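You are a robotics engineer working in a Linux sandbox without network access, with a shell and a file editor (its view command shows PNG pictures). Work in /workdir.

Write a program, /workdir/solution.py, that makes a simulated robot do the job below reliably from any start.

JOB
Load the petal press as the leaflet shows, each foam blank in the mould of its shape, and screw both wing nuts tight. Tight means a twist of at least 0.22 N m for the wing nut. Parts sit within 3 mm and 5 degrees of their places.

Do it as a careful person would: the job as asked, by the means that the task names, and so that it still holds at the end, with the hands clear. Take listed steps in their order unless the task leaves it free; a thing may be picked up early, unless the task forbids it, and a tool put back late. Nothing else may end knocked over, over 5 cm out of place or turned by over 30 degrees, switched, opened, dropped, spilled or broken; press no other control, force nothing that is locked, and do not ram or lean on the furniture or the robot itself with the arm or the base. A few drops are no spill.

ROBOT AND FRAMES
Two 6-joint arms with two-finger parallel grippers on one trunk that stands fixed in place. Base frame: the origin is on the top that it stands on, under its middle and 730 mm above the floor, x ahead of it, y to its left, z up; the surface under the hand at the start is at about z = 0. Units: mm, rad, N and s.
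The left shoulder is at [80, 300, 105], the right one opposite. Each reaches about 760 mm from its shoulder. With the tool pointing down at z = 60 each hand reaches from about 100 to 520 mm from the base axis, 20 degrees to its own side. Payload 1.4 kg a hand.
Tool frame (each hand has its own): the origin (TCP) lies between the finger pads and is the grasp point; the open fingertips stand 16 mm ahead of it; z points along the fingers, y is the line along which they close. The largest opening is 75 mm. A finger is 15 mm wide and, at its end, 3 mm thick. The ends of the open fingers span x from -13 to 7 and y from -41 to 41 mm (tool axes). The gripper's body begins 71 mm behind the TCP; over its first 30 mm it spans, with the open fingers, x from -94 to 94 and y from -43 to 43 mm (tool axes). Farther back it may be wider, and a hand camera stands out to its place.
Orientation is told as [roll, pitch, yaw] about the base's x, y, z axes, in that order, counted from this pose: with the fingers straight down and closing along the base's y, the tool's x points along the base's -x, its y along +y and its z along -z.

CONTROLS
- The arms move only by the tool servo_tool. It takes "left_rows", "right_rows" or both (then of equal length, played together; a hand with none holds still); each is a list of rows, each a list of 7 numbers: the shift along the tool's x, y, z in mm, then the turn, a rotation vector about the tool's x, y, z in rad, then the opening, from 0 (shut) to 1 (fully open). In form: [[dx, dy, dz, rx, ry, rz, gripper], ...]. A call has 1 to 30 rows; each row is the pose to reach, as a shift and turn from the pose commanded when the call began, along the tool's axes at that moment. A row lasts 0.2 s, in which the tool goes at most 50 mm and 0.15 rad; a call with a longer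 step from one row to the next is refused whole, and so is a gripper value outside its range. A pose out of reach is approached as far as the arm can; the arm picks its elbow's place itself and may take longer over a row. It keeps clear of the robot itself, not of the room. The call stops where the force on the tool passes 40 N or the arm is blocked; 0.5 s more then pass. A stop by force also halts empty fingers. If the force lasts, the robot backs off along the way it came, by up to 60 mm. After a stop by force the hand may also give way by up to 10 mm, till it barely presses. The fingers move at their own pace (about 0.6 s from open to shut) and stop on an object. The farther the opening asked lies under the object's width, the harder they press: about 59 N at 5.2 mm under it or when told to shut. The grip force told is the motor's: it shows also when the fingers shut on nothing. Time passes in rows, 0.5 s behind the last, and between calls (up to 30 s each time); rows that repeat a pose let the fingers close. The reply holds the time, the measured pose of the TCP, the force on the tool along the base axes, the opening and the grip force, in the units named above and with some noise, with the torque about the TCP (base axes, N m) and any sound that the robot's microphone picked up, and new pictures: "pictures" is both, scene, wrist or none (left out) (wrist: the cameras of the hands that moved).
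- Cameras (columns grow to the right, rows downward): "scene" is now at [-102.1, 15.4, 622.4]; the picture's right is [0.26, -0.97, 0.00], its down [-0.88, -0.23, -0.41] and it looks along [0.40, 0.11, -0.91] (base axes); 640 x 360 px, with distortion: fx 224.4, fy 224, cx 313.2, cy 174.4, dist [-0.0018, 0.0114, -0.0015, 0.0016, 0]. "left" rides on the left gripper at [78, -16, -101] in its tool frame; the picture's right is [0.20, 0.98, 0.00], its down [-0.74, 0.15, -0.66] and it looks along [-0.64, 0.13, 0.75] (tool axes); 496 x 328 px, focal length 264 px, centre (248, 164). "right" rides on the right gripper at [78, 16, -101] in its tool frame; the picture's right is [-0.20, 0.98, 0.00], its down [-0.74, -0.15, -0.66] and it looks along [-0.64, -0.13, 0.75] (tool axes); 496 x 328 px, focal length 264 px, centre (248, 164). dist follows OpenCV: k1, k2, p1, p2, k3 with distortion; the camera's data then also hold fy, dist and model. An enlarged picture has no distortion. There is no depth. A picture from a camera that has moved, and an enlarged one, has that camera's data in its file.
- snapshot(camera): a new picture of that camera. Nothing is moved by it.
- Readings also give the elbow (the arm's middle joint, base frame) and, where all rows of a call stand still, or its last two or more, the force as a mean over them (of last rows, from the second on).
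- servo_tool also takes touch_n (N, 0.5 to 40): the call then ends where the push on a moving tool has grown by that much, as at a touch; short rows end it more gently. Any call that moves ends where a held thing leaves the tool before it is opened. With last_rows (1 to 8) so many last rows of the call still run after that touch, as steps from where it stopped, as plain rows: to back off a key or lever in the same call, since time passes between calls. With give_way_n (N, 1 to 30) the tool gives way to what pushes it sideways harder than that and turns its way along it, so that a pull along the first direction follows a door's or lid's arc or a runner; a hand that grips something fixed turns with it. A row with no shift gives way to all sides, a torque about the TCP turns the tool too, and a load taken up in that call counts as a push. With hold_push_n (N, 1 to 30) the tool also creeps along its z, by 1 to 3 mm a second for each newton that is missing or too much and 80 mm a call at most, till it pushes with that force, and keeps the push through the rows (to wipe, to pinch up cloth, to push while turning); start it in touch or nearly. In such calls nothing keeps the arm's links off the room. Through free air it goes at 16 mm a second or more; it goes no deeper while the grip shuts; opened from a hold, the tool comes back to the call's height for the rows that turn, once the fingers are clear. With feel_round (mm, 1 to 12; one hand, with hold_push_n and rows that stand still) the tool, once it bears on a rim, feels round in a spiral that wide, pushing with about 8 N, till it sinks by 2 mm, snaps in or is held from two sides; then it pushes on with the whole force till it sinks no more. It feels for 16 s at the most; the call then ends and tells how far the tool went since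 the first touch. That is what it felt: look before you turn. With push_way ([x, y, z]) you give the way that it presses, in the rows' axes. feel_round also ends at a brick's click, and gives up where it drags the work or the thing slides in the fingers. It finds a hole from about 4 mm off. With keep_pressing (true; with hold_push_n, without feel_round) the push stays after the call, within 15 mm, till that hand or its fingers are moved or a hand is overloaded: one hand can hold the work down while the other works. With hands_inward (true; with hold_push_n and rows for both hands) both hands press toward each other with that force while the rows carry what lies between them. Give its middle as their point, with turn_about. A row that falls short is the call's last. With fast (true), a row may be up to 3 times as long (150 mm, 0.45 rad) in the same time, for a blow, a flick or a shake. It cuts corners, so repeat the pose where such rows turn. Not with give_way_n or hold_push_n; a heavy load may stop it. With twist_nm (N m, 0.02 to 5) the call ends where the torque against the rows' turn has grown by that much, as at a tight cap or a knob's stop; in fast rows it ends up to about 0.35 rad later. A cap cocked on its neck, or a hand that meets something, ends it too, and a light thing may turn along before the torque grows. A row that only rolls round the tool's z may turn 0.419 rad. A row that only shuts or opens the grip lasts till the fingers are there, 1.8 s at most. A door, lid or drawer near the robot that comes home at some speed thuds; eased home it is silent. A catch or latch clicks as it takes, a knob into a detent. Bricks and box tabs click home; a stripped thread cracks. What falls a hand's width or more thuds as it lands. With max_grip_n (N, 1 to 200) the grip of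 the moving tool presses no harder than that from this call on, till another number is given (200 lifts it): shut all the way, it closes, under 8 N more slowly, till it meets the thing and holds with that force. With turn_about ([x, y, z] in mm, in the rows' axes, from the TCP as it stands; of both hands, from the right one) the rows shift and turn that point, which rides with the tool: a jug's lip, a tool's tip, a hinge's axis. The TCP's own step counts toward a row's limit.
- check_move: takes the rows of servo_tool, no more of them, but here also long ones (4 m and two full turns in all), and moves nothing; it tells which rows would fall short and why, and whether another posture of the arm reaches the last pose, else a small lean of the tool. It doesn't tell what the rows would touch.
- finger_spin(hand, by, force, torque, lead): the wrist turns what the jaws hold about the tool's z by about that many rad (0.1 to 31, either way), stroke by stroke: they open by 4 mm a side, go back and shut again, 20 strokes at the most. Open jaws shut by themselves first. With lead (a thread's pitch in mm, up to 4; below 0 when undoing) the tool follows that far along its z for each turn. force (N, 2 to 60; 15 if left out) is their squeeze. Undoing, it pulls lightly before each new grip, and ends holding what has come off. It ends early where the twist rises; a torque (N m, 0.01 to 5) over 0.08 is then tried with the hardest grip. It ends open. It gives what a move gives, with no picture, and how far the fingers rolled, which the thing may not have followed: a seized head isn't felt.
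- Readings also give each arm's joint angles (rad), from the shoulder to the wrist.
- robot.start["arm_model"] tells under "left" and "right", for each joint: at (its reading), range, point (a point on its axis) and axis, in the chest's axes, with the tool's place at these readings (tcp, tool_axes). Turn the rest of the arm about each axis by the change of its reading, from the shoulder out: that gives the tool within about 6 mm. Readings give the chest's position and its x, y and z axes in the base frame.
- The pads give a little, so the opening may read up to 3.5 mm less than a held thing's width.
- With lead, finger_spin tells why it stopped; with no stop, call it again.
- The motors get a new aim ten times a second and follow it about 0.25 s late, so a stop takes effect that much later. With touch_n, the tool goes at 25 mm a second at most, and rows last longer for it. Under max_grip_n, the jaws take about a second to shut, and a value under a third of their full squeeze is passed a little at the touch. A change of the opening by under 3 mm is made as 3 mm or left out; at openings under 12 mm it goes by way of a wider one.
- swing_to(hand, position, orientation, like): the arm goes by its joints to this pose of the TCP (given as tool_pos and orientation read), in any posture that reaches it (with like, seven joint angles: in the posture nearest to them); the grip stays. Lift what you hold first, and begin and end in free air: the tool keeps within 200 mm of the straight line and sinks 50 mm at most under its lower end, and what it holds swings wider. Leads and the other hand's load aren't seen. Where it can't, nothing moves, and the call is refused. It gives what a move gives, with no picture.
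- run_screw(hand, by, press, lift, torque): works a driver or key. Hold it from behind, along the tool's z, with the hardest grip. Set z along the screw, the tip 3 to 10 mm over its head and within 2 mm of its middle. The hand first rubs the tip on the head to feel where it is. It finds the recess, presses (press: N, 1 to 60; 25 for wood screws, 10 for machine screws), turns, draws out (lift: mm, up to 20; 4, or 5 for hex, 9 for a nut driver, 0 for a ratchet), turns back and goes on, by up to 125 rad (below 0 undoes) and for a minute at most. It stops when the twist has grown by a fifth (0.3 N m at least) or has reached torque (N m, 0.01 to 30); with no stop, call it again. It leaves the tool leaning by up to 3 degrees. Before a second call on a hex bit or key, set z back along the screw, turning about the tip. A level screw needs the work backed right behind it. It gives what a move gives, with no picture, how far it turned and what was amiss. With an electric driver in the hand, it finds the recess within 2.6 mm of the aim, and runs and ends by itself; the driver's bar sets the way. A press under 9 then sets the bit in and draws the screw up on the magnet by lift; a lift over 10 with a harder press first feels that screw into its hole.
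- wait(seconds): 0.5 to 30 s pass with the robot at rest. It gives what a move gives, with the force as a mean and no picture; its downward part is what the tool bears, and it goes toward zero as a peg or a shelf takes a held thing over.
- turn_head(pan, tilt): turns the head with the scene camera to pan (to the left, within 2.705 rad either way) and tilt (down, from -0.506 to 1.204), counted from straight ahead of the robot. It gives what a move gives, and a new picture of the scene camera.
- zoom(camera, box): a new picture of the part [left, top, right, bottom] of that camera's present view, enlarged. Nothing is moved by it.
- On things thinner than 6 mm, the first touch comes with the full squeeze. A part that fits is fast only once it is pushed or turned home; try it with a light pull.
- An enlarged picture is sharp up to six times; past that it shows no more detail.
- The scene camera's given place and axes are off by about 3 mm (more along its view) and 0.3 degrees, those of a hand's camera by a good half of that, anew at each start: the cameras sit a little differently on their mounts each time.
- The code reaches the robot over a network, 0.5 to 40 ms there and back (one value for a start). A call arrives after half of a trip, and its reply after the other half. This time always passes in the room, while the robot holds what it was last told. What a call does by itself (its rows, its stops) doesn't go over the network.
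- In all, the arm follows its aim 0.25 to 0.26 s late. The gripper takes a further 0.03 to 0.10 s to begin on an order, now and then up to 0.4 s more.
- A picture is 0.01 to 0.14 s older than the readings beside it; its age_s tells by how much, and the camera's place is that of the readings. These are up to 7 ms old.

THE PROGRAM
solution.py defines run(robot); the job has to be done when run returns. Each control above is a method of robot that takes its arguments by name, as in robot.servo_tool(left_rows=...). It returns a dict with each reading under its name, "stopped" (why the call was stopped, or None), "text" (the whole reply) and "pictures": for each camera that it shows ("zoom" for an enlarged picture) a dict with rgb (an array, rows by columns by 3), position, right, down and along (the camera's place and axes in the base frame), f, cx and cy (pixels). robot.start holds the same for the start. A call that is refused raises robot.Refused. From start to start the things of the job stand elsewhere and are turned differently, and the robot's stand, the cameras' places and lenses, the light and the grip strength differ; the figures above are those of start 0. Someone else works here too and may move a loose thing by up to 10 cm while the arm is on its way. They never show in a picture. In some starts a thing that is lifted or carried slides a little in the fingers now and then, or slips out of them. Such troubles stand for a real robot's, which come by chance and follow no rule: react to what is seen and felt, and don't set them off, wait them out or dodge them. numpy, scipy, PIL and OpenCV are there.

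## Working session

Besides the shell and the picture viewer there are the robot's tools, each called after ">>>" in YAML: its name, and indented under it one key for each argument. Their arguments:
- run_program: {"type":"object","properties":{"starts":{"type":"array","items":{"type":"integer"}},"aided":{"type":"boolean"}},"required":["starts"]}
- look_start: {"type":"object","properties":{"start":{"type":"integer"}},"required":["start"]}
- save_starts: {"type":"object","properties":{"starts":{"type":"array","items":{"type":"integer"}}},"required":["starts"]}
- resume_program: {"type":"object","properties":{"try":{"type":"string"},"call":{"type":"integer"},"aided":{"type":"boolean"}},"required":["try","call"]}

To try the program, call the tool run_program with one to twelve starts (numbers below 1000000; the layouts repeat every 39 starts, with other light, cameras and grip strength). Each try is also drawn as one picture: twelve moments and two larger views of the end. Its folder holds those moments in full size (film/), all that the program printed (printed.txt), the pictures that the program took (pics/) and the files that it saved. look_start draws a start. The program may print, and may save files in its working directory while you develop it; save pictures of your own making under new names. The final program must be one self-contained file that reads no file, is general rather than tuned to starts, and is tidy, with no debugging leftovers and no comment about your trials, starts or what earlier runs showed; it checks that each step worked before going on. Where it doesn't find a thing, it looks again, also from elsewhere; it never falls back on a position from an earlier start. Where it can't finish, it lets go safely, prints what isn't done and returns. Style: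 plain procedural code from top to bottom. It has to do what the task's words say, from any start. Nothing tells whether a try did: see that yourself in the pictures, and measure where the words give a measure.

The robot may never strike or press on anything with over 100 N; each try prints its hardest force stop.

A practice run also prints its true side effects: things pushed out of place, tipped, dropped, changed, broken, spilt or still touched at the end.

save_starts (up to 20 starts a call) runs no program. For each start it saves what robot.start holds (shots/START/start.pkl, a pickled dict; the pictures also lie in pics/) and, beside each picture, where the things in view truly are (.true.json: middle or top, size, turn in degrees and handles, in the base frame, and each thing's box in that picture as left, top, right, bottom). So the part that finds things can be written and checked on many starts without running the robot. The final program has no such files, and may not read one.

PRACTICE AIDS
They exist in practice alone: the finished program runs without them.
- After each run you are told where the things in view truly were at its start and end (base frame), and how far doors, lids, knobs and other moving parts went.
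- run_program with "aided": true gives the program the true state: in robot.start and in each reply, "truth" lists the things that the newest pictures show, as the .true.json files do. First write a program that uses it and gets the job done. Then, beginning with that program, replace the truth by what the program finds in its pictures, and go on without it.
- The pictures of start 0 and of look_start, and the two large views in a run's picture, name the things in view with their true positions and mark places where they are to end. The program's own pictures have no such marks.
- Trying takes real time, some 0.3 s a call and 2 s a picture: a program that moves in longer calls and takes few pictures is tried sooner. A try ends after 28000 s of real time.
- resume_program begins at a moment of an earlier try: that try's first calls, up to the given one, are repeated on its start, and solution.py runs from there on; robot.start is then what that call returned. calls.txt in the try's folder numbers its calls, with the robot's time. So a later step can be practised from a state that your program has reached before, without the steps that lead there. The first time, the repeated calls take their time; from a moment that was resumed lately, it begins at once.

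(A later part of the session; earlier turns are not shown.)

```bash
cd /workdir && cat src/8_job.py src/9_run.py
```

```text
# ---------------------------------------------------------------- loading the press

def in_press(name):
    """A thing's pose in the frame of the press's base."""
    return inv(thing_pose("base")) @ thing_pose(name)


def look_at_press(hand, name, *others):
    """Measures the held thing and the press together. A plate hides much from the hand, so the head looks too."""
    loosen(name, spread(0.3, 0.1, 0.3, 0.2, 0.5, 0.2))
    view, close = snapshot(hand), close_up(hand, name)
    if not observe(close or view, name) and not look_at_load(hand, name):
        raise Setback(f"the {name} doesn't show in the fingers")
    seen = [observe(view, each) for each in ("base", *others)]
    if False in seen and True not in seen:
        find_press(hand)
        raise Setback("the press isn't where it was")
    if kind_of(name) == "plate":
        close = zoom("scene", apply(thing_pose(name), SHAPES[name].points * (1.1, 1.5, -3)))
        observe(close, name, 0.65)
    observe(close, "base", 0.65)
    show_rel(name, "base")  #D


def find_press(hand):
    """Looks for the press round where it was, with this hand's camera and then with the head's."""
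    loosen("base", spread(30, 30, 0, 0, 0, 5))
    if observe(snapshot(hand), "base"):
        return True
    loosen("base", spread(40, 40, 0, 0, 0, 5))
    for each in HANDS:
        park(each)
    return observe(zoom("scene", apply(thing_pose("base"), SHAPES["base"].points * (2, 3, 1))), "base")


def hold_over(hand, name, target, seat, drop, reach):
    """Brings a held thing to where sinking by drop will bring it to its seat on the target.
    reach is how far from the thing's middle its fit matters."""
    tolerance = spread(0.5, 0.5, 2 if drop else 1.2, 1.5, 1.5, min(0.5 / reach / DEG, 8))
    for _ in range(4):
        point = held_pose(name)[:3, 3]
        goal = pose((0, 0, drop) - sinking_drift(hand, point, drop)) @ thing_pose(target) @ seat @ inv(held_pose(name))
        align(hand, goal, point, tolerance)
        look_at_press(hand, name, *{target} - {"base"})
        off = between(thing_pose(target) @ seat, thing_pose(name))
        off[:3] += (thing_pose(target) @ seat)[:3, :3].T @ sinking_drift(hand, point, off[2] if drop else 0)
        print("   off", fmt(off))  #D
        if norm(off[:2]) + reach * abs(off[5]) < 0.85 and off[2] > -1.2:
            break


def bring_to_press(hand, name, seat):
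    """Carries a thing to a little above the studs, beside its seat where it would hide them."""
    top = shift(z=STUD_TOP - seat[2, 3]) @ seat
    aside = np.array([0, -3 * MOUNT[hand][1, 3], 0]) * (kind_of(name) == "plate")
    approach(hand, shift(z=4) @ thing_pose("base") @ top @ inv(held_pose(name)), 18, aside, -1.3 * aside)
    look_at_press(hand, name)
    return top


def slide_on(hand, name, seat):
    """Threads a held thing on the studs and lowers it to its seat, given in the base's frame.
    After two misses it is aimed a little nearer or farther, as the camera is least sure along its line of sight."""
    above, plate = bring_to_press(hand, name, seat), kind_of(name) == "plate"
    line = (above - inv(thing_pose("base")) @ tool_pose(hand) @ MOUNT[hand])[:3, 3] * (1, 1, 0)
    for offset in (0, 0, 1, -1, 2, -2):
        top = pose(offset * (0.7 if plate else 1.5) * line / norm(line)) @ above
        straight(hand, shift(z=10) @ thing_pose("base") @ top @ inv(held_pose(name)), 20, hold=0)
        straight(hand, shift(z=5) @ thing_pose("base") @ top @ inv(held_pose(name)))
        hold_over(hand, name, "base", top, 5, STUD_X if plate else 1)
        sink(hand, in_press(name)[2, 3] - STUD_TOP + (10 if plate else 8))
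        loosen(name, spread(1, 0.2, 1, 0.5, 3, 0.3))
        loosen("base", spread(0.3, 0.3, 0, 0, 0, 0.2))
        look_at_press(hand, name)
        show_rel(name, "base")  #D
        if apply(in_press(name), np.array([(-STUD_X, 0, 0), (STUD_X, 0, 0)]) * plate)[:, 2].max() < STUD_TOP - 3:
            break
    else:
        raise Setback(f"the {name} won't go on the studs")
    goal = thing_pose("base") @ seat @ inv(held_pose(name))
    if in_press(name)[2, 3] > seat[2, 3] + 12:
        straight(hand, shift(z=6) @ goal, 10, learn=False)
    straight(hand, shift(z=-1.5) @ goal, 4, learn=False)
    show_rel(name, "base")  #D
    release(hand, name, "base")
    loosen("base", spread(2, 2, 0, 0, 0, 1))


def lay_in(hand, name, mould, seat):
    """Lets a held blank down into the mould's hollow, with the fingertips kept out of it."""
    bring_to_press(hand, name, seat)
    over = turn(z=np.pi * (np.cos(heading(inv(in_press(mould)) @ seat)) < 0)) @ shift(z=PLATE_H)
    approach(hand, thing_pose(mould) @ over @ inv(held_pose(name)), 30)
    look_at_press(hand, name, mould)
    tips = apply(inv(held_pose(name)), [(-5, 0, FINGERTIP), (6, 0, FINGERTIP)])[:, 2].min()
    over = over @ shift(z=1.8 - min(tips, 0))
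    straight(hand, shift(z=2) @ thing_pose(mould) @ over @ inv(held_pose(name)), 8)
    hold_over(hand, name, mould, over, 0, 0.6 * BLANKS[name][0])
    show_rel(name, mould)  #D
    release(hand, name, "base")
    if S.arms[hand].opening < open_width(name) - 4:  # the fingers are caught in the hollow
        set_grip(hand, grip_width(name) - 4, 3)
        rise(hand, 8, 4)
        set_grip(hand, open_width(name), 3)


def tones_at(view, image, name, points):
    """The tones of a picture at these points of the base frame, and which of them no other thing hides."""
    points = apply(inv(eye_pose(view)), points)
    shown = in_picture(view, project(view, points))
    for body, T in blockers_for(view, name):
        shown &= ~hidden(body, inv(T)[:3, 3], apply(inv(T), points), 1.5)
    return tones(sample(image, project(view, points))), shown


def covers_last(view, name):
    """Whether a plate's own colour shows where that of the part before it in the stack would show without it."""
    plain = cv2.erode(blurred(view, 0.5), np.ones((5, 5)))  # without the white veins of the covers
    patch = apply(thing_pose(name), list(product(range(-24, 25, 2), range(-9, 10), [4])))
    shades, shown = tones_at(view, plain, name, patch)
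    own, last = (np.array(COLOURS[colour_of(each)][0][:2]) for each in (name, STACK[STACK.index(name) - 1]))
    shares = (shades[shown, :2] - table_map([view]).grey[:2] - last) @ (own - last) / norm(own - last) ** 2
    print("   colour", name, shown.mean(), np.median(np.r_[shares, 0]))  #D
    return shown.mean() > 0.3 and np.median(shares) > 0.5


def shows_at(hand, name, seat, leeway):
    """Whether a thing shows on the studs at its seat, give or take a leeway in height; a nut may stand at any turn.
    If not, the thing is forgotten."""
    nut = kind_of(name) == "nut"
    sigma = spread(0.7, 0.7, leeway, 1, 1, 10 if nut else 0.5)
    set_thing(name, seat, sigma, "base")
    view = close_up(hand, name) or snapshot(hand)
    press_seen = observe(view, "base")
    if nut:
        press, blockers = inv(eye_pose(view)) @ thing_pose("base"), blockers_for(view, name)
        prior = np.diag(sigma ** 2 + (1, 1, 1, 0, 0, 0))
        seat = max((seat @ turn(z=yaw * DEG) for yaw in range(0, 180, 30)),
                   key=lambda T: fit(view, SHAPES[name], press @ T, prior, blockers).merit)
        set_thing(name, seat, sigma, "base")
    seen, found = observe(view, name), in_press(name)
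    show_rel(name, "base")  #D
    height = np.clip(found[2, 3], NUT_SEAT, THREAD_TOP) if nut else seat[2, 3]
    seat = shift(*seat[:2, 3], height) @ turn(z=heading(found))
    if seen and norm((found - seat)[:3, 3]) < 3.5 and (kind_of(name) != "plate" or covers_last(view, name)):
        set_thing(name, seat, spread(0.6, 0.6, 0.5, 0.1, 0.1, 3 if nut else 0.5), "base")
        return True
    del S.things[name]
    if press_seen is False:
        find_press(hand)
    return False


def overhang(view, name, mould, margin):
    """The area of the mould's top on which a blank's colour shows more than a margin outside its place.
    Infinite if the colour doesn't show in the hollow, None if too much is hidden."""
    grid = np.array(list(product(np.arange(-55, 55, 0.5), np.arange(-27, 27, 0.5), [PLATE_H])))
    beyond = outside(SHAPES[name], grid - (0, 0, PLATE_H - BLANK_H / 2))
    shades, shown = tones_at(view, blurred(view, 0.5), name, apply(thing_pose(mould), grid))
    band = (beyond > margin) & (beyond < 6)
    if shown[band].mean() < 0.5:
        return None
    inner, outer = (np.median(shades[shown & part], axis=0) for part in (beyond < -1, beyond > 5))
    contrast = inner - outer
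    shares = (shades[shown & band] - outer) * contrast
    like = shares[:, :2].sum(axis=1) > 0.5 * norm(contrast[:2]) ** 2
    like &= shares[:, 2] > 0.25 * contrast[2] ** 2  # a shadow has the hue of the white blank, but not its brightness
    print(f"   overhang {name} shown {shown[band].mean():.2f} contrast {norm(contrast[:2]):.2f} {contrast[2]:.2f} margin {margin:.2f} area {like.sum() / 4}")  #D
    return like.sum() / 4 if norm(contrast[:2]) > 0.4 else np.inf


def lies_in(hand, name, mould):
    """Looks from where the hand is and from both sides whether a blank lies in its hollow and not on the rim.
    If not, the blank is forgotten. Blur is given more room each time that a blank has had to be seen to."""
    S.things.pop(name, None)
    loosen(mould, spread(0.7, 0.7, 0, 0, 0, 0.3))
    areas, target = [], apply(thing_pose(mould), (0, 0, PLATE_H))
    margin, limit = min(2 + 0.15 * S.rejected.count(name), 3), max(15, 6 * S.rejected.count(name))
    postures = sorted(viewpoints(hand, target, 200) + viewpoints(hand, target, 240),
                      key=lambda q: (tool_at(hand, q) @ MOUNT[hand])[:3, 2] @ thing_pose(mould)[:3, 1])
    for q in [None] + postures[:1] + postures[-1:]:
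        if q is not None:
            travel(hand, q, hold=3)
        view = zoom(hand, apply(thing_pose(mould), 1.1 * SHAPES[mould].points)) or snapshot(hand)
        if observe(view, "base") is False:
            find_press(hand)
        elif observe(view, mould):
            area = overhang(view, name, mould, margin)
            areas += [] if area is None else [area]
        if max(areas, default=0) > limit:
            break
    if len(areas) < min(2, len(postures) + 1) or max(areas) > limit:
        S.rejected.append(name)
        return False
    set_thing(name, in_press(mould) @ shift(z=PLATE_H - HOLLOW), spread(0.6, 0.6, 0.5, 0.1, 0.1, 1), "base")
    return True


def is_in_place(hand, name, seat, mould=None):
    """Looks whether a thing is in its place in the press: from where the hand is, and then from elsewhere."""
    if mould:
        return lies_in(hand, name, mould)
    if shows_at(hand, name, seat, 3):
        return True
    for q in viewpoints(hand, (thing_pose("base") @ seat)[:3, 3], 210)[::-5][:2]:
        travel(hand, q, hold=3)
        if shows_at(hand, name, seat, 3):
            return True
    return False


def load(name, seat, mould):
    """Fetches a thing, puts it in the press and looks whether it is there."""
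    base, kind, here = thing_pose("base"), kind_of(name), thing_pose(name)
    if S.things[name].holder not in HANDS and norm((in_press(name) - seat)[:3, 3] * (1, 1, 0.5)) < 8:
        if is_in_place(nearer_hand(here), name, seat, mould):
            return
        if mould:  # a blank that has missed the hollow lies on the mould's top
            set_thing(name, shift(*here[:2, 3], (base @ seat)[2, 3]) @ turn(z=heading(here)), spread(3, 3, 1, 1, 1, 5))
        else:
            set_thing(name, here, spread(3, 3, 3, 3, 3, 5))
    seats = [base @ seat @ turn(z=yaw * DEG) for yaw in range(0, 180, 15 if kind == "nut" else 180)]
    over_studs = STUD_TOP + 8 - seat[2, 3]
    hand, place = fetch(name, seats, (6, 30) if mould else (6 * (kind == "washer"), over_studs / 2, over_studs))
    seat = inv(base) @ place
    with suppress(Slip):  # it may have fallen into place
        lay_in(hand, name, mould, seat) if mould else slide_on(hand, name, seat)
    rise(hand, 30 if mould else max(STUD_TOP + 10 - seat[2, 3], 30))
    if not is_in_place(hand, name, seat, mould):
        raise Setback(f"the {name} isn't in its place")


# ---------------------------------------------------------------- screwing a nut down

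FORK_GAP, FORK_LIFT = 24, 22  # the fingers stand on both sides of the hub and push the wings


def fork_frame(fork):
    """The tool's axes at the nut's middle, leaning outward, before the roll."""
    centre = apply(thing_pose(fork.nut), (0, 0, 12))
    return pose(centre, (0, 0, np.arctan2(*(centre - ARM_FOOT[fork.hand])[1::-1]))) @ turn(y=-fork.lean) @ DOWN


def fork_pose(fork, roll, lift=0):
    return shift(z=lift) @ fork_frame(fork) @ turn(z=roll) @ turn(y=-fork.dip) @ shift(4, 0, 8 - FINGERTIP)


def fork_roll(fork, across):
    """The roll at which the fingers stand apart along this direction."""
    x, y = np.linalg.solve(fork_frame(fork)[:2, :2], across[:2])
    return np.arctan2(-x, y)


def plan_fork(name):
    """The hand that can best turn a nut, how it leans, how it dips its camera, and its first and last roll."""
    best, fork = np.inf, None
    for hand, lean, dip, span, middle in product(HANDS, range(-10, 31, 5), (0, 8, 16), (208, 196), (0, -4, 4, -8, 8)):
        cost = abs(lean) / 5 + dip / 8 + (208 - span) / 4
        option = SimpleNamespace(nut=name, hand=hand, lean=lean * DEG, dip=dip * DEG,
                                 first=(middle - span / 2) * DEG, last=(middle + span / 2) * DEG)
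        rolls = np.linspace(option.first, option.last, 9)
        if cost < best:
            poses = [fork_pose(option, roll, lift) for lift in (FORK_LIFT, -7) for roll in rolls]
            cost += strain(hand, poses, FORK_GAP, [])
        if cost < best:
            best, fork = cost, option
    print("   fork", round(best, 1), fork and (fork.hand, np.array([fork.lean, fork.dip, fork.first, fork.last]) / DEG))  #D
    if fork is None:
        raise Setback(f"the {name} is out of reach")
    return fork


def press_home(fork):
    """Turns on in small steps and measures the twist. True once that is well above what counts as tight;
    the readings hold friction and noise, so the fewer of them there are, the higher they have to be."""
    hand, twists = fork.hand, []
    for roll in np.arange(fork_roll(fork, tool_pose(hand)[:3, 1]), fork.last, 1.5 * DEG):
        if not drive(hand, [joints_for(hand, fork_pose(fork, roll))], hold=3, learn=False):
            return False
        print(f"   twist {roll / DEG:.0f} {forces(hand)}")  #D
        twists.append(S.reply[hand + "_wrist_torque"][2])
        if any(np.mean(twists[-count:]) > 2.3 * TIGHT + 0.3 / count for count in range(1, len(twists) + 1)):
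            return True
    return False


def screw(name):
    """Runs a nut down in half turns, lifting the fork over its wings to go back, and makes it tight."""
    fork = plan_fork(name)
    hand = fork.hand

    def sweep(start, end, lift, step, **options):
        rolls = np.linspace(start, end, 2 + int(abs(end - start) / step))
        return drive(hand, [joints_for(hand, fork_pose(fork, roll, lift)) for roll in rolls], 1, **options)

    def roll_at_wings():
        earliest = fork.first - 30 * DEG
        return max((fork_roll(fork, thing_pose(name)[:3, 0]) - earliest) % np.pi + earliest, fork.first)

    S.arms[hand].grip = FORK_GAP / FULL_OPENING
    travel(hand, joints_for(hand, fork_pose(fork, roll_at_wings(), FORK_LIFT)))
    seat = in_press(name)
    for _ in range(24):
        if not shows_at(hand, name, seat, 0.6):
            if not is_in_place(hand, name, seat):
                raise Setback(f"the {name} doesn't show on its stud")
            travel(hand, joints_for(hand, fork_pose(fork, roll_at_wings(), FORK_LIFT)))
        start, low = roll_at_wings(), in_press(name)[2, 3] < NUT_SEAT + 3
        print(f"   stroke start {start / DEG:.0f} z {in_press(name)[2, 3]:.1f}")  #D
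        sweep(fork_roll(fork, tool_pose(hand)[:3, 1]), start, FORK_LIFT, 0.135)
        straight(hand, fork_pose(fork, start), 8, learn=False)
        set_grip(hand, 0 if low else FORK_GAP - 3.5)  # a loose fork would ride over the wings of a stiff nut
        free = sweep(start, fork.last, 0, 0.06 if low else 0.1, twist_nm=TIGHT)
        tight = not free and low and press_home(fork)
        end = fork_roll(fork, tool_pose(hand)[:3, 1])
        set_grip(hand, FORK_GAP)
        sweep(end, end - 15 * DEG, 0, 0.12)
        straight(hand, fork_pose(fork, end - 15 * DEG, FORK_LIFT), 12, learn=False)
        loosen("base", spread(0.5, 0.5, 0, 0, 0, 0.4) * (6 if low else 1))
        print(f"   stroke end {end / DEG:.0f} free {free} tight {tight}")  #D
        if tight:
            return
        seat = shift(z=-PITCH / 2 * free) @ in_press(name)
    raise Setback(f"the {name} doesn't get tight")


# ---------------------------------------------------------------- the job

TRIES = 12  # for each step


def begin(robot):
    """Finds the kit and learns the errors of both arms."""
    S.robot, S.reply = robot, robot.start
    start_arms()
    start_filter()
    S.lenses = {hand: as_view(hand, robot.start["pictures"][hand]) for hand in HANDS}
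    S.lenses["scene"] = as_view("scene", take_reply(robot.turn_head(pan=0.15, tilt=1.05))["pictures"]["scene"])
    first = next(head_maps())[0]
    note_leaflet(first)
    for name in SHAPES:
        recognise(first, "scene", name)
    note_ground(first)
    for hand in HANDS:
        persist(calibrate, "base", hand)
    if apply(inv(thing_pose("base")), ARM_FOOT[nearer_hand(thing_pose("base"))])[0] > 0:  # the far stud comes first
        turn_anchor("base", turn(z=np.pi))
    find(*(name for name in SHAPES if name not in S.things))


def steps():
    """The leaflet's steps: each thing with its seat in the base's frame and, for a blank, its mould."""
    level = BASE_H
    for colour, blank in LAYERS:
        yield colour + " mould", shift(z=level), None
        yield blank, shift(z=level + PLATE_H), colour + " mould"
        yield colour + " cover", shift(z=level + PLATE_H), None
        level += 2 * PLATE_H
    yield "bar", shift(z=level), None
    for kind, height in (("washer", level + BAR_H), ("nut", THREAD_TOP)):
        yield kind + " 1", shift(STUD_X, 0, height), None
        yield kind + " 2", shift(-STUD_X, 0, height), None


def do_step(name, seat, mould):
    if S.things[name].holder != "base":
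        load(name, seat, mould)
    if kind_of(name) == "nut":
        screw(name)


def persist(step, name, *details):
    """Does a step with a thing, beginning it again after each setback. Every other try begins with empty hands,
    and the later ones of these with a new search, as something else may have been taken for the thing."""
    for attempt in range(TRIES):
        try:
            for hand in HANDS if attempt % 2 == 0 else ():
                set_aside(hand)
            doubt = attempt % 2 == 0 and attempt > 3
            if (name not in S.things or doubt and not S.things[name].holder) and not find(name, hands_first=doubt):
                raise Setback(f"the {name} isn't to be found")
            return step(name, *details)
        except (Setback, S.robot.Refused) as setback:
            if attempt == TRIES - 1:
                raise
            print("! setback:", setback)  #D
            print("Trying again:", setback)


def run(robot):
    undone = list(steps())
    try:
        begin(robot)
        while undone:
            checkpoint(undone[0][0].replace(" ", "_"))  #D
            print("STEP", undone[0][0])  #D
            persist(do_step, *undone[0])
            del undone[0]
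    except (Setback, robot.Refused) as trouble:
        print("Giving up:", trouble)
    for hand in HANDS:
        try:
            set_aside(hand)
            park(hand)
        except (Setback, robot.Refused) as trouble:
            print(f"The {hand} hand may not be clear:", trouble)
    if undone:
        print("Not done (not in place, or not tight):", ", ".join(name for name, _, _ in undone))
    else:
        print("The press is loaded and both wing nuts are tight.")
```

```bash
cd /workdir && cat src/6_survey.py | sed -n 100,257p; sed -n 1,159p src/3_filter.py
```

```text
    holes = cv2.dilate(np.clip((around - light) / 0.5, 0, 1), np.ones((4, 4)))
    inner, outer = (8, 17) if kind == "nut" else (0, 3)
    yaws, scores = np.arange(0, 180, 180 if kind in ("nut", "washer") else 6) * DEG, []
    for yaw in yaws:
        inside, ring = footprint(name, yaw, inner), footprint(name, yaw, outer + 7) - footprint(name, yaw, outer)
        shown = mean_under(seen, inside)
        score = mean_under(like, inside) / (shown + 0.01)
        if name == "bar":
            score *= np.minimum(*(at_points(holes, GRID + side * STUD_X * turn(z=yaw)[:3, 0]) for side in (-1, 1)))
        else:
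            score -= mean_under(like, ring)
        if kind in ("nut", "washer"):
            score *= (2.3 if kind == "nut" else 1.4) * np.minimum(1, 1.5 * mean_under(ground, ring))
        scores.append(score * (shown > 0.7) * S.table)
    best, found = np.max(scores, axis=0), []
    while len(found) < 6 and best.max() > least:
        cell = np.unravel_index(best.argmax(), best.shape)
        found.append((pose(GRID[cell], (0, 0, yaws[np.argmax([score[cell] for score in scores])])), best[cell]))
        print(f"   candidate {name} {best.max():.2f} {GRID[cell][:2]} {heading(found[-1][0]) / DEG:.0f}")  #D
        best[norm(GRID - GRID[cell]) < max(0.8 * SHAPES[name].radius, 20)] = 0
    return found


def has_veins(view, T):
    """Whether the plate whose top is at T bears a cover's fine white lines."""
    face = np.stack(np.meshgrid(np.arange(-45, 46), np.arange(-20, 21), [0]), axis=-1)[:, :, 0]
    points = apply(inv(eye_pose(view)) @ T, face)
    colours = sample(blurred(view, 0.5), project(view, points))
    ground = np.median(colours, axis=(0, 1))
    lines = cv2.morphologyEx(colours[..., ground.argmin()] / ground.max(), cv2.MORPH_TOPHAT, np.ones((9, 9)))
    print(f"   veins {np.percentile(lines, 96):.2f}")  #D
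    return np.percentile(lines, 96) > 0.24


def nut_pose(view, chart, T):
    """The pose in which a nut best covers the brass in the picture near T."""
    body, back = SHAPES["nut 1"], inv(eye_pose(view))
    brass = likeness(blurred(view, 0.7), chart.grey, "nut") > 0.3
    brass &= covered(view, [(shape([prism(oval(27, 27), 0, 17)]), T)]) > 0
    best = (0, T)
    for yaw, (tilt, roll) in product(np.arange(0, 360, 12) * DEG, ((0, 0), (90, 0), (90, 19), (90, -19), (123, 0))):
        rest = turn(z=yaw) @ turn(y=tilt * DEG) @ turn(z=roll * DEG)
        N = shift(*T[:2, 3], T[2, 3] - apply(rest, body.corners)[:, 2].min()) @ rest
        if brass.any() and (mask := covered(view, [(body, N)])).any():
            off = (np.argwhere(brass).mean(axis=0) - np.argwhere(mask).mean(axis=0))[::-1] / view.f * (back @ N)[2, 3]
            slant = (back[:2, :2] - np.outer((back @ N)[:2, 3], back[2, :2]) / (back @ N)[2, 3])
            N = shift(*np.linalg.solve(slant, off)) @ N
            mask = covered(view, [(body, N)]) > 0
            best = max(best, ((mask & brass).sum() / (mask | brass).sum(), N), key=lambda option: option[0])
    print(f"   nut overlap {best[0]:.2f}")  #D
    return best[1]


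def resting_pose(view, name, T):
    """Where a thing lies that the map shows at T: the line of sight is followed down to what bears it."""
    eye = eye_pose(view)[:3, 3]
    line = eye + (T[:3, 3] - eye) * np.linspace(0.3, 1.2, 500)[:, None]
    borne = line[:, 2] < RESTING[kind_of(name)][0] + 4
    for other in (each for each, thing in S.things.items() if each == "base" or thing.holder == "base"):
        borne |= outside(shape(SHAPES[other].solids[:1]), apply(inv(thing_pose(other)) @ shift(z=-4), line)) < 0
    return pose(line[borne.argmax()] - (0, 0, 4), (0, 0, heading(T)))


def is_known(camera, name, T):
    """Whether the line of sight to this pose of a thing goes through the middle of another one of its kind."""
    def middle(each, B):
        return apply(inv(eye_pose(S.lenses[camera])) @ B, SHAPES[each].corners.mean(axis=0))

    line = middle(name, T) / norm(middle(name, T))
    others = [each for each in S.things if each != name and kind_of(each) == kind_of(name) != "blank"]
    return any(norm(np.cross(line, middle(each, thing_pose(each)))) < 15 for each in others)


def recognise(chart, camera, name, least=0.45):
    """Tries the map's candidates for a thing in a close picture each, until its model fits."""
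    kind = kind_of(name)
    for T, score in candidates(chart, name, least):
        view = None if is_known(camera, name, T) else zoom(camera, apply(T, 1.4 * SHAPES[name].points * (1, 1, 0.8)))
        if view is None or name.endswith(("mould", "cover")) and has_veins(view, T) != name.endswith("cover"):
            continue
        T = nut_pose(view, chart, resting_pose(view, name, T)) if kind == "nut" else resting_pose(view, name, T)
        set_thing(name, T, RESTING[kind][1])
        spotted = (inv(eye_pose(view)) @ T)[:3, 3]
        insist(lambda x: (inv(eye_pose(view, x)) @ thing_pose(name, x))[:3, 3] - spotted, (3, 3, 40), name, camera)
        if observe(view, name, np.clip(1.15 - score, 0.45, 0.65)) and not is_known(camera, name, thing_pose(name)):
            return True
        del S.things[name]
    return False


def head_map():
    """The map as the head camera sees it, from nine enlarged pictures."""
    size = S.lenses["scene"].size
    boxes = [[int(v) for v in np.r_[size * corner, size * corner + 0.36 * size]]
             for corner in product((0, 0.32, 0.64), repeat=2)]
    return table_map([as_view("scene", S.robot.zoom(camera="scene", box=part)["pictures"]["zoom"]) for part in boxes])


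def head_maps():
    """Maps by the head, with the arms in different places; each with its camera."""
    for hand in HANDS:
        park(hand)
    yield head_map(), "scene"
    for hand, side in zip(HANDS, (1, -1)):
        travel(hand, SWUNG_IN * (-side, 1, 1, 1, 1, 1))
        yield head_map(), "scene"


def hand_maps():
    """Maps by the hands, each of one part of the table and with its camera."""
    for (x, y), (hand, side) in product(((200, 430), (400, 150), (430, 480), (160, 70)), zip(HANDS, (1, -1))):
        for q in viewpoints(hand, np.array([x, y * side, 0.0]), 330)[:1]:
            travel(hand, q, hold=3)
            yield table_map([snapshot(hand)]), hand


def find(*names, hands_first=False):
    """Finds these things anew, looking from more and more places, and then at fainter patches.
    False if one stays missing."""
    for name in names:
        S.things.pop(name, None)
    sources = (hand_maps, head_maps) if hands_first else (head_maps, hand_maps)
    for least, maps in product((0.45, 0.25), sources) if names else ():
        for chart, camera in maps():
            for name in names:
                if name not in S.things:
                    recognise(chart, camera, name, least)
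            if all(name in S.things for name in names):
                return True
    return not names


def note_leaflet(chart):
    """Takes from a map where the leaflet leans: the arms keep clear of it, and its drawings aren't taken for things."""
    slope = norm(np.stack(np.gradient(chart.shades[..., 2]), axis=-1))
    printed = np.float32(np.minimum(slope / 0.06, 1) * (norm(chart.shades[..., :2]) < 0.25) * chart.seen)
    strip = cv2.blur(printed, (20, 210))
    score = (np.roll(strip, -10, axis=1) - np.roll(strip, 10, axis=1)) * (np.abs(GRID[..., 0] - 535) < 75)
    foot = GRID[np.unravel_index(score.argmax(), score.shape)] * (1, 1, 0)
    S.fixtures.append((LEAFLET, pose(foot)))
    print("   leaflet", foot)  #D
    beside = outside(LEAFLET, (GRID - foot).reshape(-1, 3)).reshape(score.shape) > 15
    S.table = beside & (np.abs(GRID[..., 0] - 280) < 320)


def note_ground(chart):
    """Takes from a map where the table (0) and the boards (their height) are bare, and what lies on pedestals."""
    wood, table = (likeness(chart.rgb, chart.grey, colour) > 0.25 for colour in ("wood", "table"))
    S.ground = np.where(chart.seen & (wood | table), wood * BOARD_H, np.nan)
    for name in S.things:
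        near = outside(SHAPES[name], apply(inv(thing_pose(name)), GRID.reshape(-1, 3))) < 6
        S.ground[near.reshape(S.ground.shape)] = np.nan
        if kind_of(name) in FLAT:
            insist(lambda x: thing_pose(name, x)[2, [0, 1, 3]] - (0, 0, PEDESTAL_H), (DEG, DEG, 0.5), name)
            outline = 0.6 * SHAPES[name].solids[0].corners[:, :2]
            S.pedestals[name] = (shape([prism(outline, -PEDESTAL_H, 0, 6)]), thing_pose(name))


# ---------------------------------------------------------------- the filter

# A joint's true angle differs from its reading by its zero, by its backlash and sag, and by a rest, its play.
BACKLASH = np.array([0.15, 0.04, 0.02, 0.045, 0.07, 0.03]) * DEG
SAG = np.array([0.0, 0.27, 0.2, 0.2, 0.13, 0.06]) * DEG
PLAY = np.array([0.09, 0.09, 0.09, 0.13, 0.11, 0.15]) * DEG
HOME = np.array([0, 25, 75, 80, 0, 0]) * DEG  # here the TCP's place is read truly


def spread(x, y, z, roll, pitch, yaw):
    """Standard deviations of a pose, from mm and degrees."""
    return np.array([x, y, z, roll * DEG, pitch * DEG, yaw * DEG])


def reset_state(key, sigma):
    """Starts an estimate anew: zero, with these standard deviations and no ties to the others."""
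    if key not in S.slot:
        S.slot[key] = np.arange(len(sigma)) + len(S.x)
        S.x, S.P = np.r_[S.x, np.zeros(len(sigma))], block_diag(S.P, np.eye(len(sigma)))
    k = S.slot[key]
    S.x[k] = S.P[k, :] = S.P[:, k] = 0
    S.P[k, k] = np.square(sigma)


def start_filter():
    S.slot, S.x, S.P, S.things = {}, np.zeros(0), np.zeros((0, 0)), {}
    reset_state("scene", spread(3, 3, 7, 0.35, 0.35, 0.35))
    for hand in HANDS:
        reset_state(hand + " zeros", np.array([0.7, 0.8, 0.8, 3.2, 2.0, 2.5]) * DEG)
        reset_state(hand + " foot", (30, 20, 15))
        reset_state(hand + " sag", np.array([0.01, 0.2, 0.3, 0.15, 0.12, 0.1]) * DEG)
        reset_state(hand + " backlash", BACKLASH / 2)
        reset_state(hand + " play", PLAY)
        reset_state(hand + " mount", spread(1.5, 1.5, 3, 0.25, 0.25, 0.25))
        insist(lambda x: (tool_at(hand, HOME, x) - forward(hand, HOME))[:3, 3], (2, 1.5, 2), hand)


def joint_errors(hand, q, x):
    """What the true joint angles have beyond the read ones."""
    zeros, sag, backlash, play = (x[S.slot[hand + key]] for key in (" zeros", " sag", " backlash", " play"))
    pitch = q[1] + q[2] + q[3]
    wrist = np.sin(pitch) * np.cos(q[4])
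    elbow = np.sin(q[1] + q[2] - FOREARM_BEND) + 0.4 * wrist
    roll = np.sin(pitch) * np.sin(q[5]) - np.cos(pitch) * np.sin(q[4]) * np.cos(q[5])
    load = np.r_[0, 1.3 * np.sin(q[1]) + elbow, elbow,
                 np.tanh([wrist / 0.3, np.cos(pitch) * np.sin(q[4]) / 0.25, roll / 0.5])]
    return zeros + (SAG + sag) * load - (BACKLASH + backlash) * S.arms[hand].slack + play


def tool_at(hand, q, x=None):
    x = S.x if x is None else x
    return pose(x[S.slot[hand + " foot"]]) @ forward(hand, q + joint_errors(hand, q, x))


def tool_pose(hand, x=None):
    return tool_at(hand, S.arms[hand].q, x)


def joints_for(hand, T):
    """The joint readings at which the tool truly stands at T."""
    q = backward(hand, pose(-S.x[S.slot[hand + " foot"]]) @ T)
    return q - joint_errors(hand, q - joint_errors(hand, q, S.x), S.x)


def holder_pose(holder, x):
    """The pose of what a thing moves with: a hand, the press's base or, as None, the table."""
    return tool_pose(holder, x) if holder in HANDS else thing_pose(holder, x) if holder else np.eye(4)


def held_pose(name, x=None):
    """A thing's pose in the frame of its holder."""
    return nudge(S.things[name].anchor, (S.x if x is None else x)[S.slot[name]])


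def thing_pose(name, x=None):
    return holder_pose(S.things[name].holder, x) @ held_pose(name, x)


def shape_of(name):
    """A thing's shape as it is now: fingers squash a foam blank."""
    holder = S.things[name].holder
    if name in BLANKS and holder in HANDS:
        return blank_shape(name, round(2 * max(S.arms[holder].opening, 10)) / 2 + 0.3)
    return SHAPES[name]


def eye_pose(view, x=None):
    x = S.x if x is None else x
    if view.camera == "scene":
        return nudge(view.given, x[S.slot["scene"]])
    return nudge(tool_pose(view.camera, x) @ MOUNT[view.camera], x[S.slot[view.camera + " mount"]])


def jacobian(function, *owners):
    """The derivative of function(x) by the states of these things, hands or the head."""
    owners = {*owners, *(S.things[name].holder for name in owners if name in S.things)}
    keys = [key for key in S.slot if key in owners or key.split()[0] in owners & set(HANDS)]
    here = function(S.x)
    J = np.zeros((len(here), len(S.x)))
    for i in np.concatenate([S.slot[key] for key in keys]):
        x = S.x.copy()
        x[i] += 1e-5
        J[:, i] = (function(x) - here) / 1e-5
    return J


def pose_jacobian(function, *owners):
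    here = function(S.x)
    return jacobian(lambda x: between(here, function(x)), *owners)


def update(J, information, pull, floor=0):
    """A Kalman update by a measurement of J x, given as its information and information times residual."""
    gain = S.P @ J.T @ np.linalg.inv(np.eye(len(J)) + information @ (J @ S.P @ J.T + floor))
    S.x = S.x + gain @ pull
    S.P = S.P - gain @ information @ J @ S.P
    S.P = (S.P + S.P.T) / 2


def insist(residual, sigma, *owners):
    """Tells the filter that residual(x) is zero within sigma."""
    information = np.diag(1 / np.square(sigma))
    update(jacobian(residual, *owners), information, -information @ residual(S.x))


def loosen(key, sigma):
    S.P[S.slot[key], S.slot[key]] += np.square(sigma)


def set_thing(name, T, sigma, holder=None):
    S.things[name] = SimpleNamespace(anchor=T, holder=holder)
    reset_state(name, sigma)


def attach(name, holder):
    """From now on the thing moves with this holder."""
    def local(x):
        return inv(holder_pose(holder, x)) @ thing_pose(name, x)

    F = np.eye(len(S.x))
    F[S.slot[name]] = pose_jacobian(local, name, holder)
    S.things[name] = SimpleNamespace(anchor=local(S.x), holder=holder)
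    S.x[S.slot[name]] = 0
    S.P = F @ S.P @ F.T


def note_joints(hand, q):
    """Takes new joint readings; a joint that has moved has a new play."""
    arm = S.arms[hand]
    kept = np.exp(-np.abs(q - arm.q) / 0.08)
    k = S.slot[hand + " play"]
    S.x[k] *= kept
    S.P[k, :] *= kept[:, None]
    S.P[:, k] *= kept
    loosen(hand + " play", PLAY * np.sqrt(1 - kept ** 2))
    arm.slack = np.clip(arm.slack + (q - arm.q) / (0.15 * DEG), -1, 1)
    arm.q = q
```

```bash
cd /workdir && ls -d runs/066* && for d in runs/066_start*; do echo "== $d"; grep -E "^!|gripped|align|STOPPED|shove|way " $d/log.txt | awk '/dropping/{f=1} f' | cut -c1-150 | head -14; done | head -130
```

```text
runs/066_start158
runs/066_start161
runs/066_start162
runs/066_start163
runs/066_start168
runs/066_start169
runs/066_start170
runs/066_start171
== runs/066_start158
! dropping leaf (array([205.48, 363.36,   9.  ]), np.float64(139.04123119170146))
! setback: dropped for the test
   way left [  4.41  -0.   -14.03  -0.   -16.    -0.  ]
   align 0 [-0.16 -0.11  0.58  0.17  0.19 -0.02]
   STOPPED stopped in row 2 (left hand): the held thing left the tool; the commanded pose is now the measured one left t=203 F=[0.1 0.1 2.3] M=[0.04 0
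   gripped leaf: 29.5 of 34.0, 2.9 N
   STOPPED stopped in row 8 (left hand): the held thing left the tool; the commanded pose is now the measured one left t=212 F=[-0.5  0.2  0. ] M=[ 0.
! slip leaf [270.14 341.74 177.38]
! setback: the leaf isn't in its place
   way left [  4.41  -0.   -14.03  -0.   -16.    -0.  ]
   align 0 [-0.52 -0.76  0.47 -0.21  0.31 -0.04]
   gripped leaf: 0.0 of 34.0, 0.1 N
! setback: the fingers have missed the leaf
   way left [  4.41  -0.   -14.03  -0.   -16.    -0.  ]
== runs/066_start161
! dropping leaf (array([261.35, 307.43,   9.  ]), np.float64(-162.284819699154))
! setback: dropped for the test
   way left [  4.41  -0.   -14.03  -0.   -16.    -0.  ]
   align 1 [ 0.09  0.48  0.9  -0.02 -0.34  0.1 ]
   STOPPED stopped in row 2 (left hand): the held thing left the tool; the commanded pose is now the measured one left t=201 F=[-1.2 -0.9 -0.4] M=[-0.
   gripped leaf: 26.5 of 34.0, 5.3 N
! slip leaf [254.57 306.45  45.05]
! setback: the leaf has slipped out of the fingers
   way left [  4.41  -0.   -14.03  -0.   -16.    -0.  ]
   align 1 [-0.3  -0.11  0.4  -0.14 -0.3  -0.08]
   STOPPED stopped in row 1 (left hand): the held thing left the tool; the commanded pose is now the measured one left t=236 F=[-1.8 -0.4  0.9] M=[ 0.
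   STOPPED stopped in row 3 (left hand): the held thing left the tool; the commanded pose is now the measured one left t=238 F=[-0.7  0.7  2. ] M=[0.0
   gripped leaf: 0.0 of 34.0, 2.9 N
! setback: the fingers have missed the leaf
== runs/066_start162
! dropping leaf (array([365.99, 298.53,   9.  ]), np.float64(155.03695301720782))
! setback: dropped for the test
   way left [  4.41  -0.   -14.03  -0.   -16.    -0.  ]
   align 4 [ 0.93  0.14  0.95 -0.24 -0.25 -0.01]
   gripped leaf: 0.0 of 34.0, 17.1 N
! setback: the fingers have missed the leaf
   way left [  7.51  -0.   -13.94  -0.   -28.    -0.  ]
   align 1 [ 0.01 -0.13  0.61 -0.14 -0.04 -0.38]
   gripped leaf: 0.0 of 34.0, 34.0 N
! setback: the fingers have missed the leaf
   way left [  4.41  -0.   -14.03  -0.   -16.    -0.  ]
! setback: the leaf needs another grasp
   way left [  7.51  -0.   -13.94  -0.   -28.    -0.  ]
   align 1 [ 0.09  0.16 -0.13  0.    0.2   0.03]
== runs/066_start163
! dropping leaf (array([208.45, 288.31,   9.  ]), np.float64(101.35661351367567))
! setback: dropped for the test
   way left [  4.41  -0.   -14.03  -0.   -16.    -0.  ]
   align 4 [-2.38  0.03  1.98  0.51  2.23  0.08]
   STOPPED stopped in row 1 (left hand): the force on the tool passed its limit at 40 N (the readings are from after the stop); the commanded pose is 
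   gripped leaf: 0.0 of 34.0, 11.2 N
! setback: the fingers have missed the leaf
   way left [  4.41  -0.   -14.03  -0.   -16.    -0.  ]
   align 4 [-0.86 -0.22  2.69  0.61  2.48  0.45]
   gripped leaf: 9.9 of 34.0, 1.7 N
! setback: the fingers have missed the leaf
   way left [  4.41  -0.   -14.03  -0.   -16.    -0.  ]
   align 4 [-1.29  0.01  2.54  0.13  2.15 -0.24]
   gripped leaf: 28.4 of 34.0, 2.5 N
== runs/066_start168
! dropping leaf (array([390.94, 341.4 ,   9.  ]), np.float64(179.63277310329588))
! setback: dropped for the test
   shove 25.088618140963117 ('left', array([325.62, 342.37,  23.31]), array([381.62, 342.37,  23.31]), array([ 0.05, -0.42, -0.91]))
   shove 56.89615361814045 ('left', array([457.39, 307.26,  23.85]), array([405.65, 328.69,  23.85]), array([ 0.01, -0.42, -0.91]))
   shove 18.190153212539947 ('left', array([416.86, 319.23,  23.51]), array([377.27, 358.83,  23.51]), array([ 0.03, -0.42, -0.91]))
   way left [  4.41  -0.   -14.03  -0.   -16.    -0.  ]
   align 4 [-3.5  -0.31  6.41 -0.32  2.03  0.26]
! setback: the fingers have missed the leaf
   way left [  7.51  -0.   -13.94  -0.   -28.    -0.  ]
   align 4 [ 5.25  2.71  7.02 -0.06 -0.07 -0.08]
! setback: the fingers have missed the leaf
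   way left [  4.41  -0.   -14.03  -0.   -16.    -0.  ]
   align 4 [-6.02 -1.57  7.09 -0.04  1.49  0.26]
! setback: the fingers have missed the leaf
== runs/066_start169
! dropping leaf (array([257.64, 360.83,   9.  ]), np.float64(158.03554580228877))
! setback: dropped for the test
   way left [ -4.41  -0.   -14.03  -0.    16.     0.  ]
   align 2 [-0.15  0.75 -0.86  0.18  0.23 -0.05]
   gripped leaf: 30.0 of 34.0, 2.6 N
   way left [  4.41  -0.   -14.03  -0.   -16.    -0.  ]
   align 0 [ 0.5  -0.68  0.48 -0.1   0.27 -0.02]
   STOPPED stopped in row 1 (left hand): the force on the tool passed its limit at 40 N (the readings are from after the stop); the commanded pose is 
   gripped leaf: 0.0 of 34.0, 28.0 N
! setback: the fingers have missed the leaf
   way left [  4.41  -0.   -14.03  -0.   -16.    -0.  ]
   align 1 [ 0.22 -0.11  0.29  0.19  0.49 -0.17]
   STOPPED stopped in row 2 (left hand): the held thing left the tool; the commanded pose is now the measured one left t=225 F=[-0.3  1.  -0.3] M=[0.0
   gripped leaf: 0.0 of 34.0, 18.1 N
== runs/066_start170
! dropping leaf (array([325.72, 313.77,   9.  ]), np.float64(141.02385626568912))
! setback: dropped for the test
   way left [  4.41  -0.   -14.03  -0.   -16.    -0.  ]
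   align 0 [ 0.01 -0.04  0.49 -0.13 -0.21  0.1 ]
   gripped leaf: 24.8 of 34.0, 7.3 N
   STOPPED stopped in row 4 (left hand): the held thing left the tool; the commanded pose is now the measured one left t=193 F=[-0.3  0.3 -2.9] M=[ 0.
! slip leaf [317.27 317.51  38.81]
! setback: the leaf has slipped out of the fingers
   way left [  4.41  -0.   -14.03  -0.   -16.    -0.  ]
   align 1 [-0.6  -0.02  0.49  0.23  0.15 -0.18]
   STOPPED stopped in row 2 (left hand): the held thing left the tool; the commanded pose is now the measured one left t=215 F=[-1.6  0.9  0.4] M=[-0.
   gripped leaf: 29.2 of 34.0, 3.2 N
   align 2 [-0.37  0.1  -0.6   0.44  0.56 -0.2 ]
   align 2 [-0.1   0.27 -0.9   0.32  0.52  0.22]
== runs/066_start171
! dropping leaf (array([226.6 , 306.15,   9.  ]), np.float64(-178.72956543211214))
! setback: dropped for the test
   shove 2.3268942487830166 ('left', array([205.55, 333.3 ,  24.39]), array([226.98, 281.56,  24.39]), array([-0.,  0., -1.]))
   way left [ -2.23  -0.   -13.68   0.     8.     0.  ]
   align 1 [ 0.4   0.47  0.5   0.05 -0.48 -0.04]
   gripped leaf: 0.0 of 34.0, 15.9 N
! setback: the fingers have missed the leaf
   way left [ -4.41  -0.   -14.03  -0.    16.     0.  ]
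   align 1 [ 0.93  0.14  0.25 -0.15  0.21 -0.02]
   gripped leaf: 0.8 of 34.0, 0.2 N
! setback: the fingers have missed the leaf
   way left [ -5.99  -0.   -14.08  -0.    22.     0.  ]
   align 1 [ 0.09  0.09  0.   -0.01  0.24  0.22]
   gripped leaf: 23.8 of 34.0, 6.0 N
```

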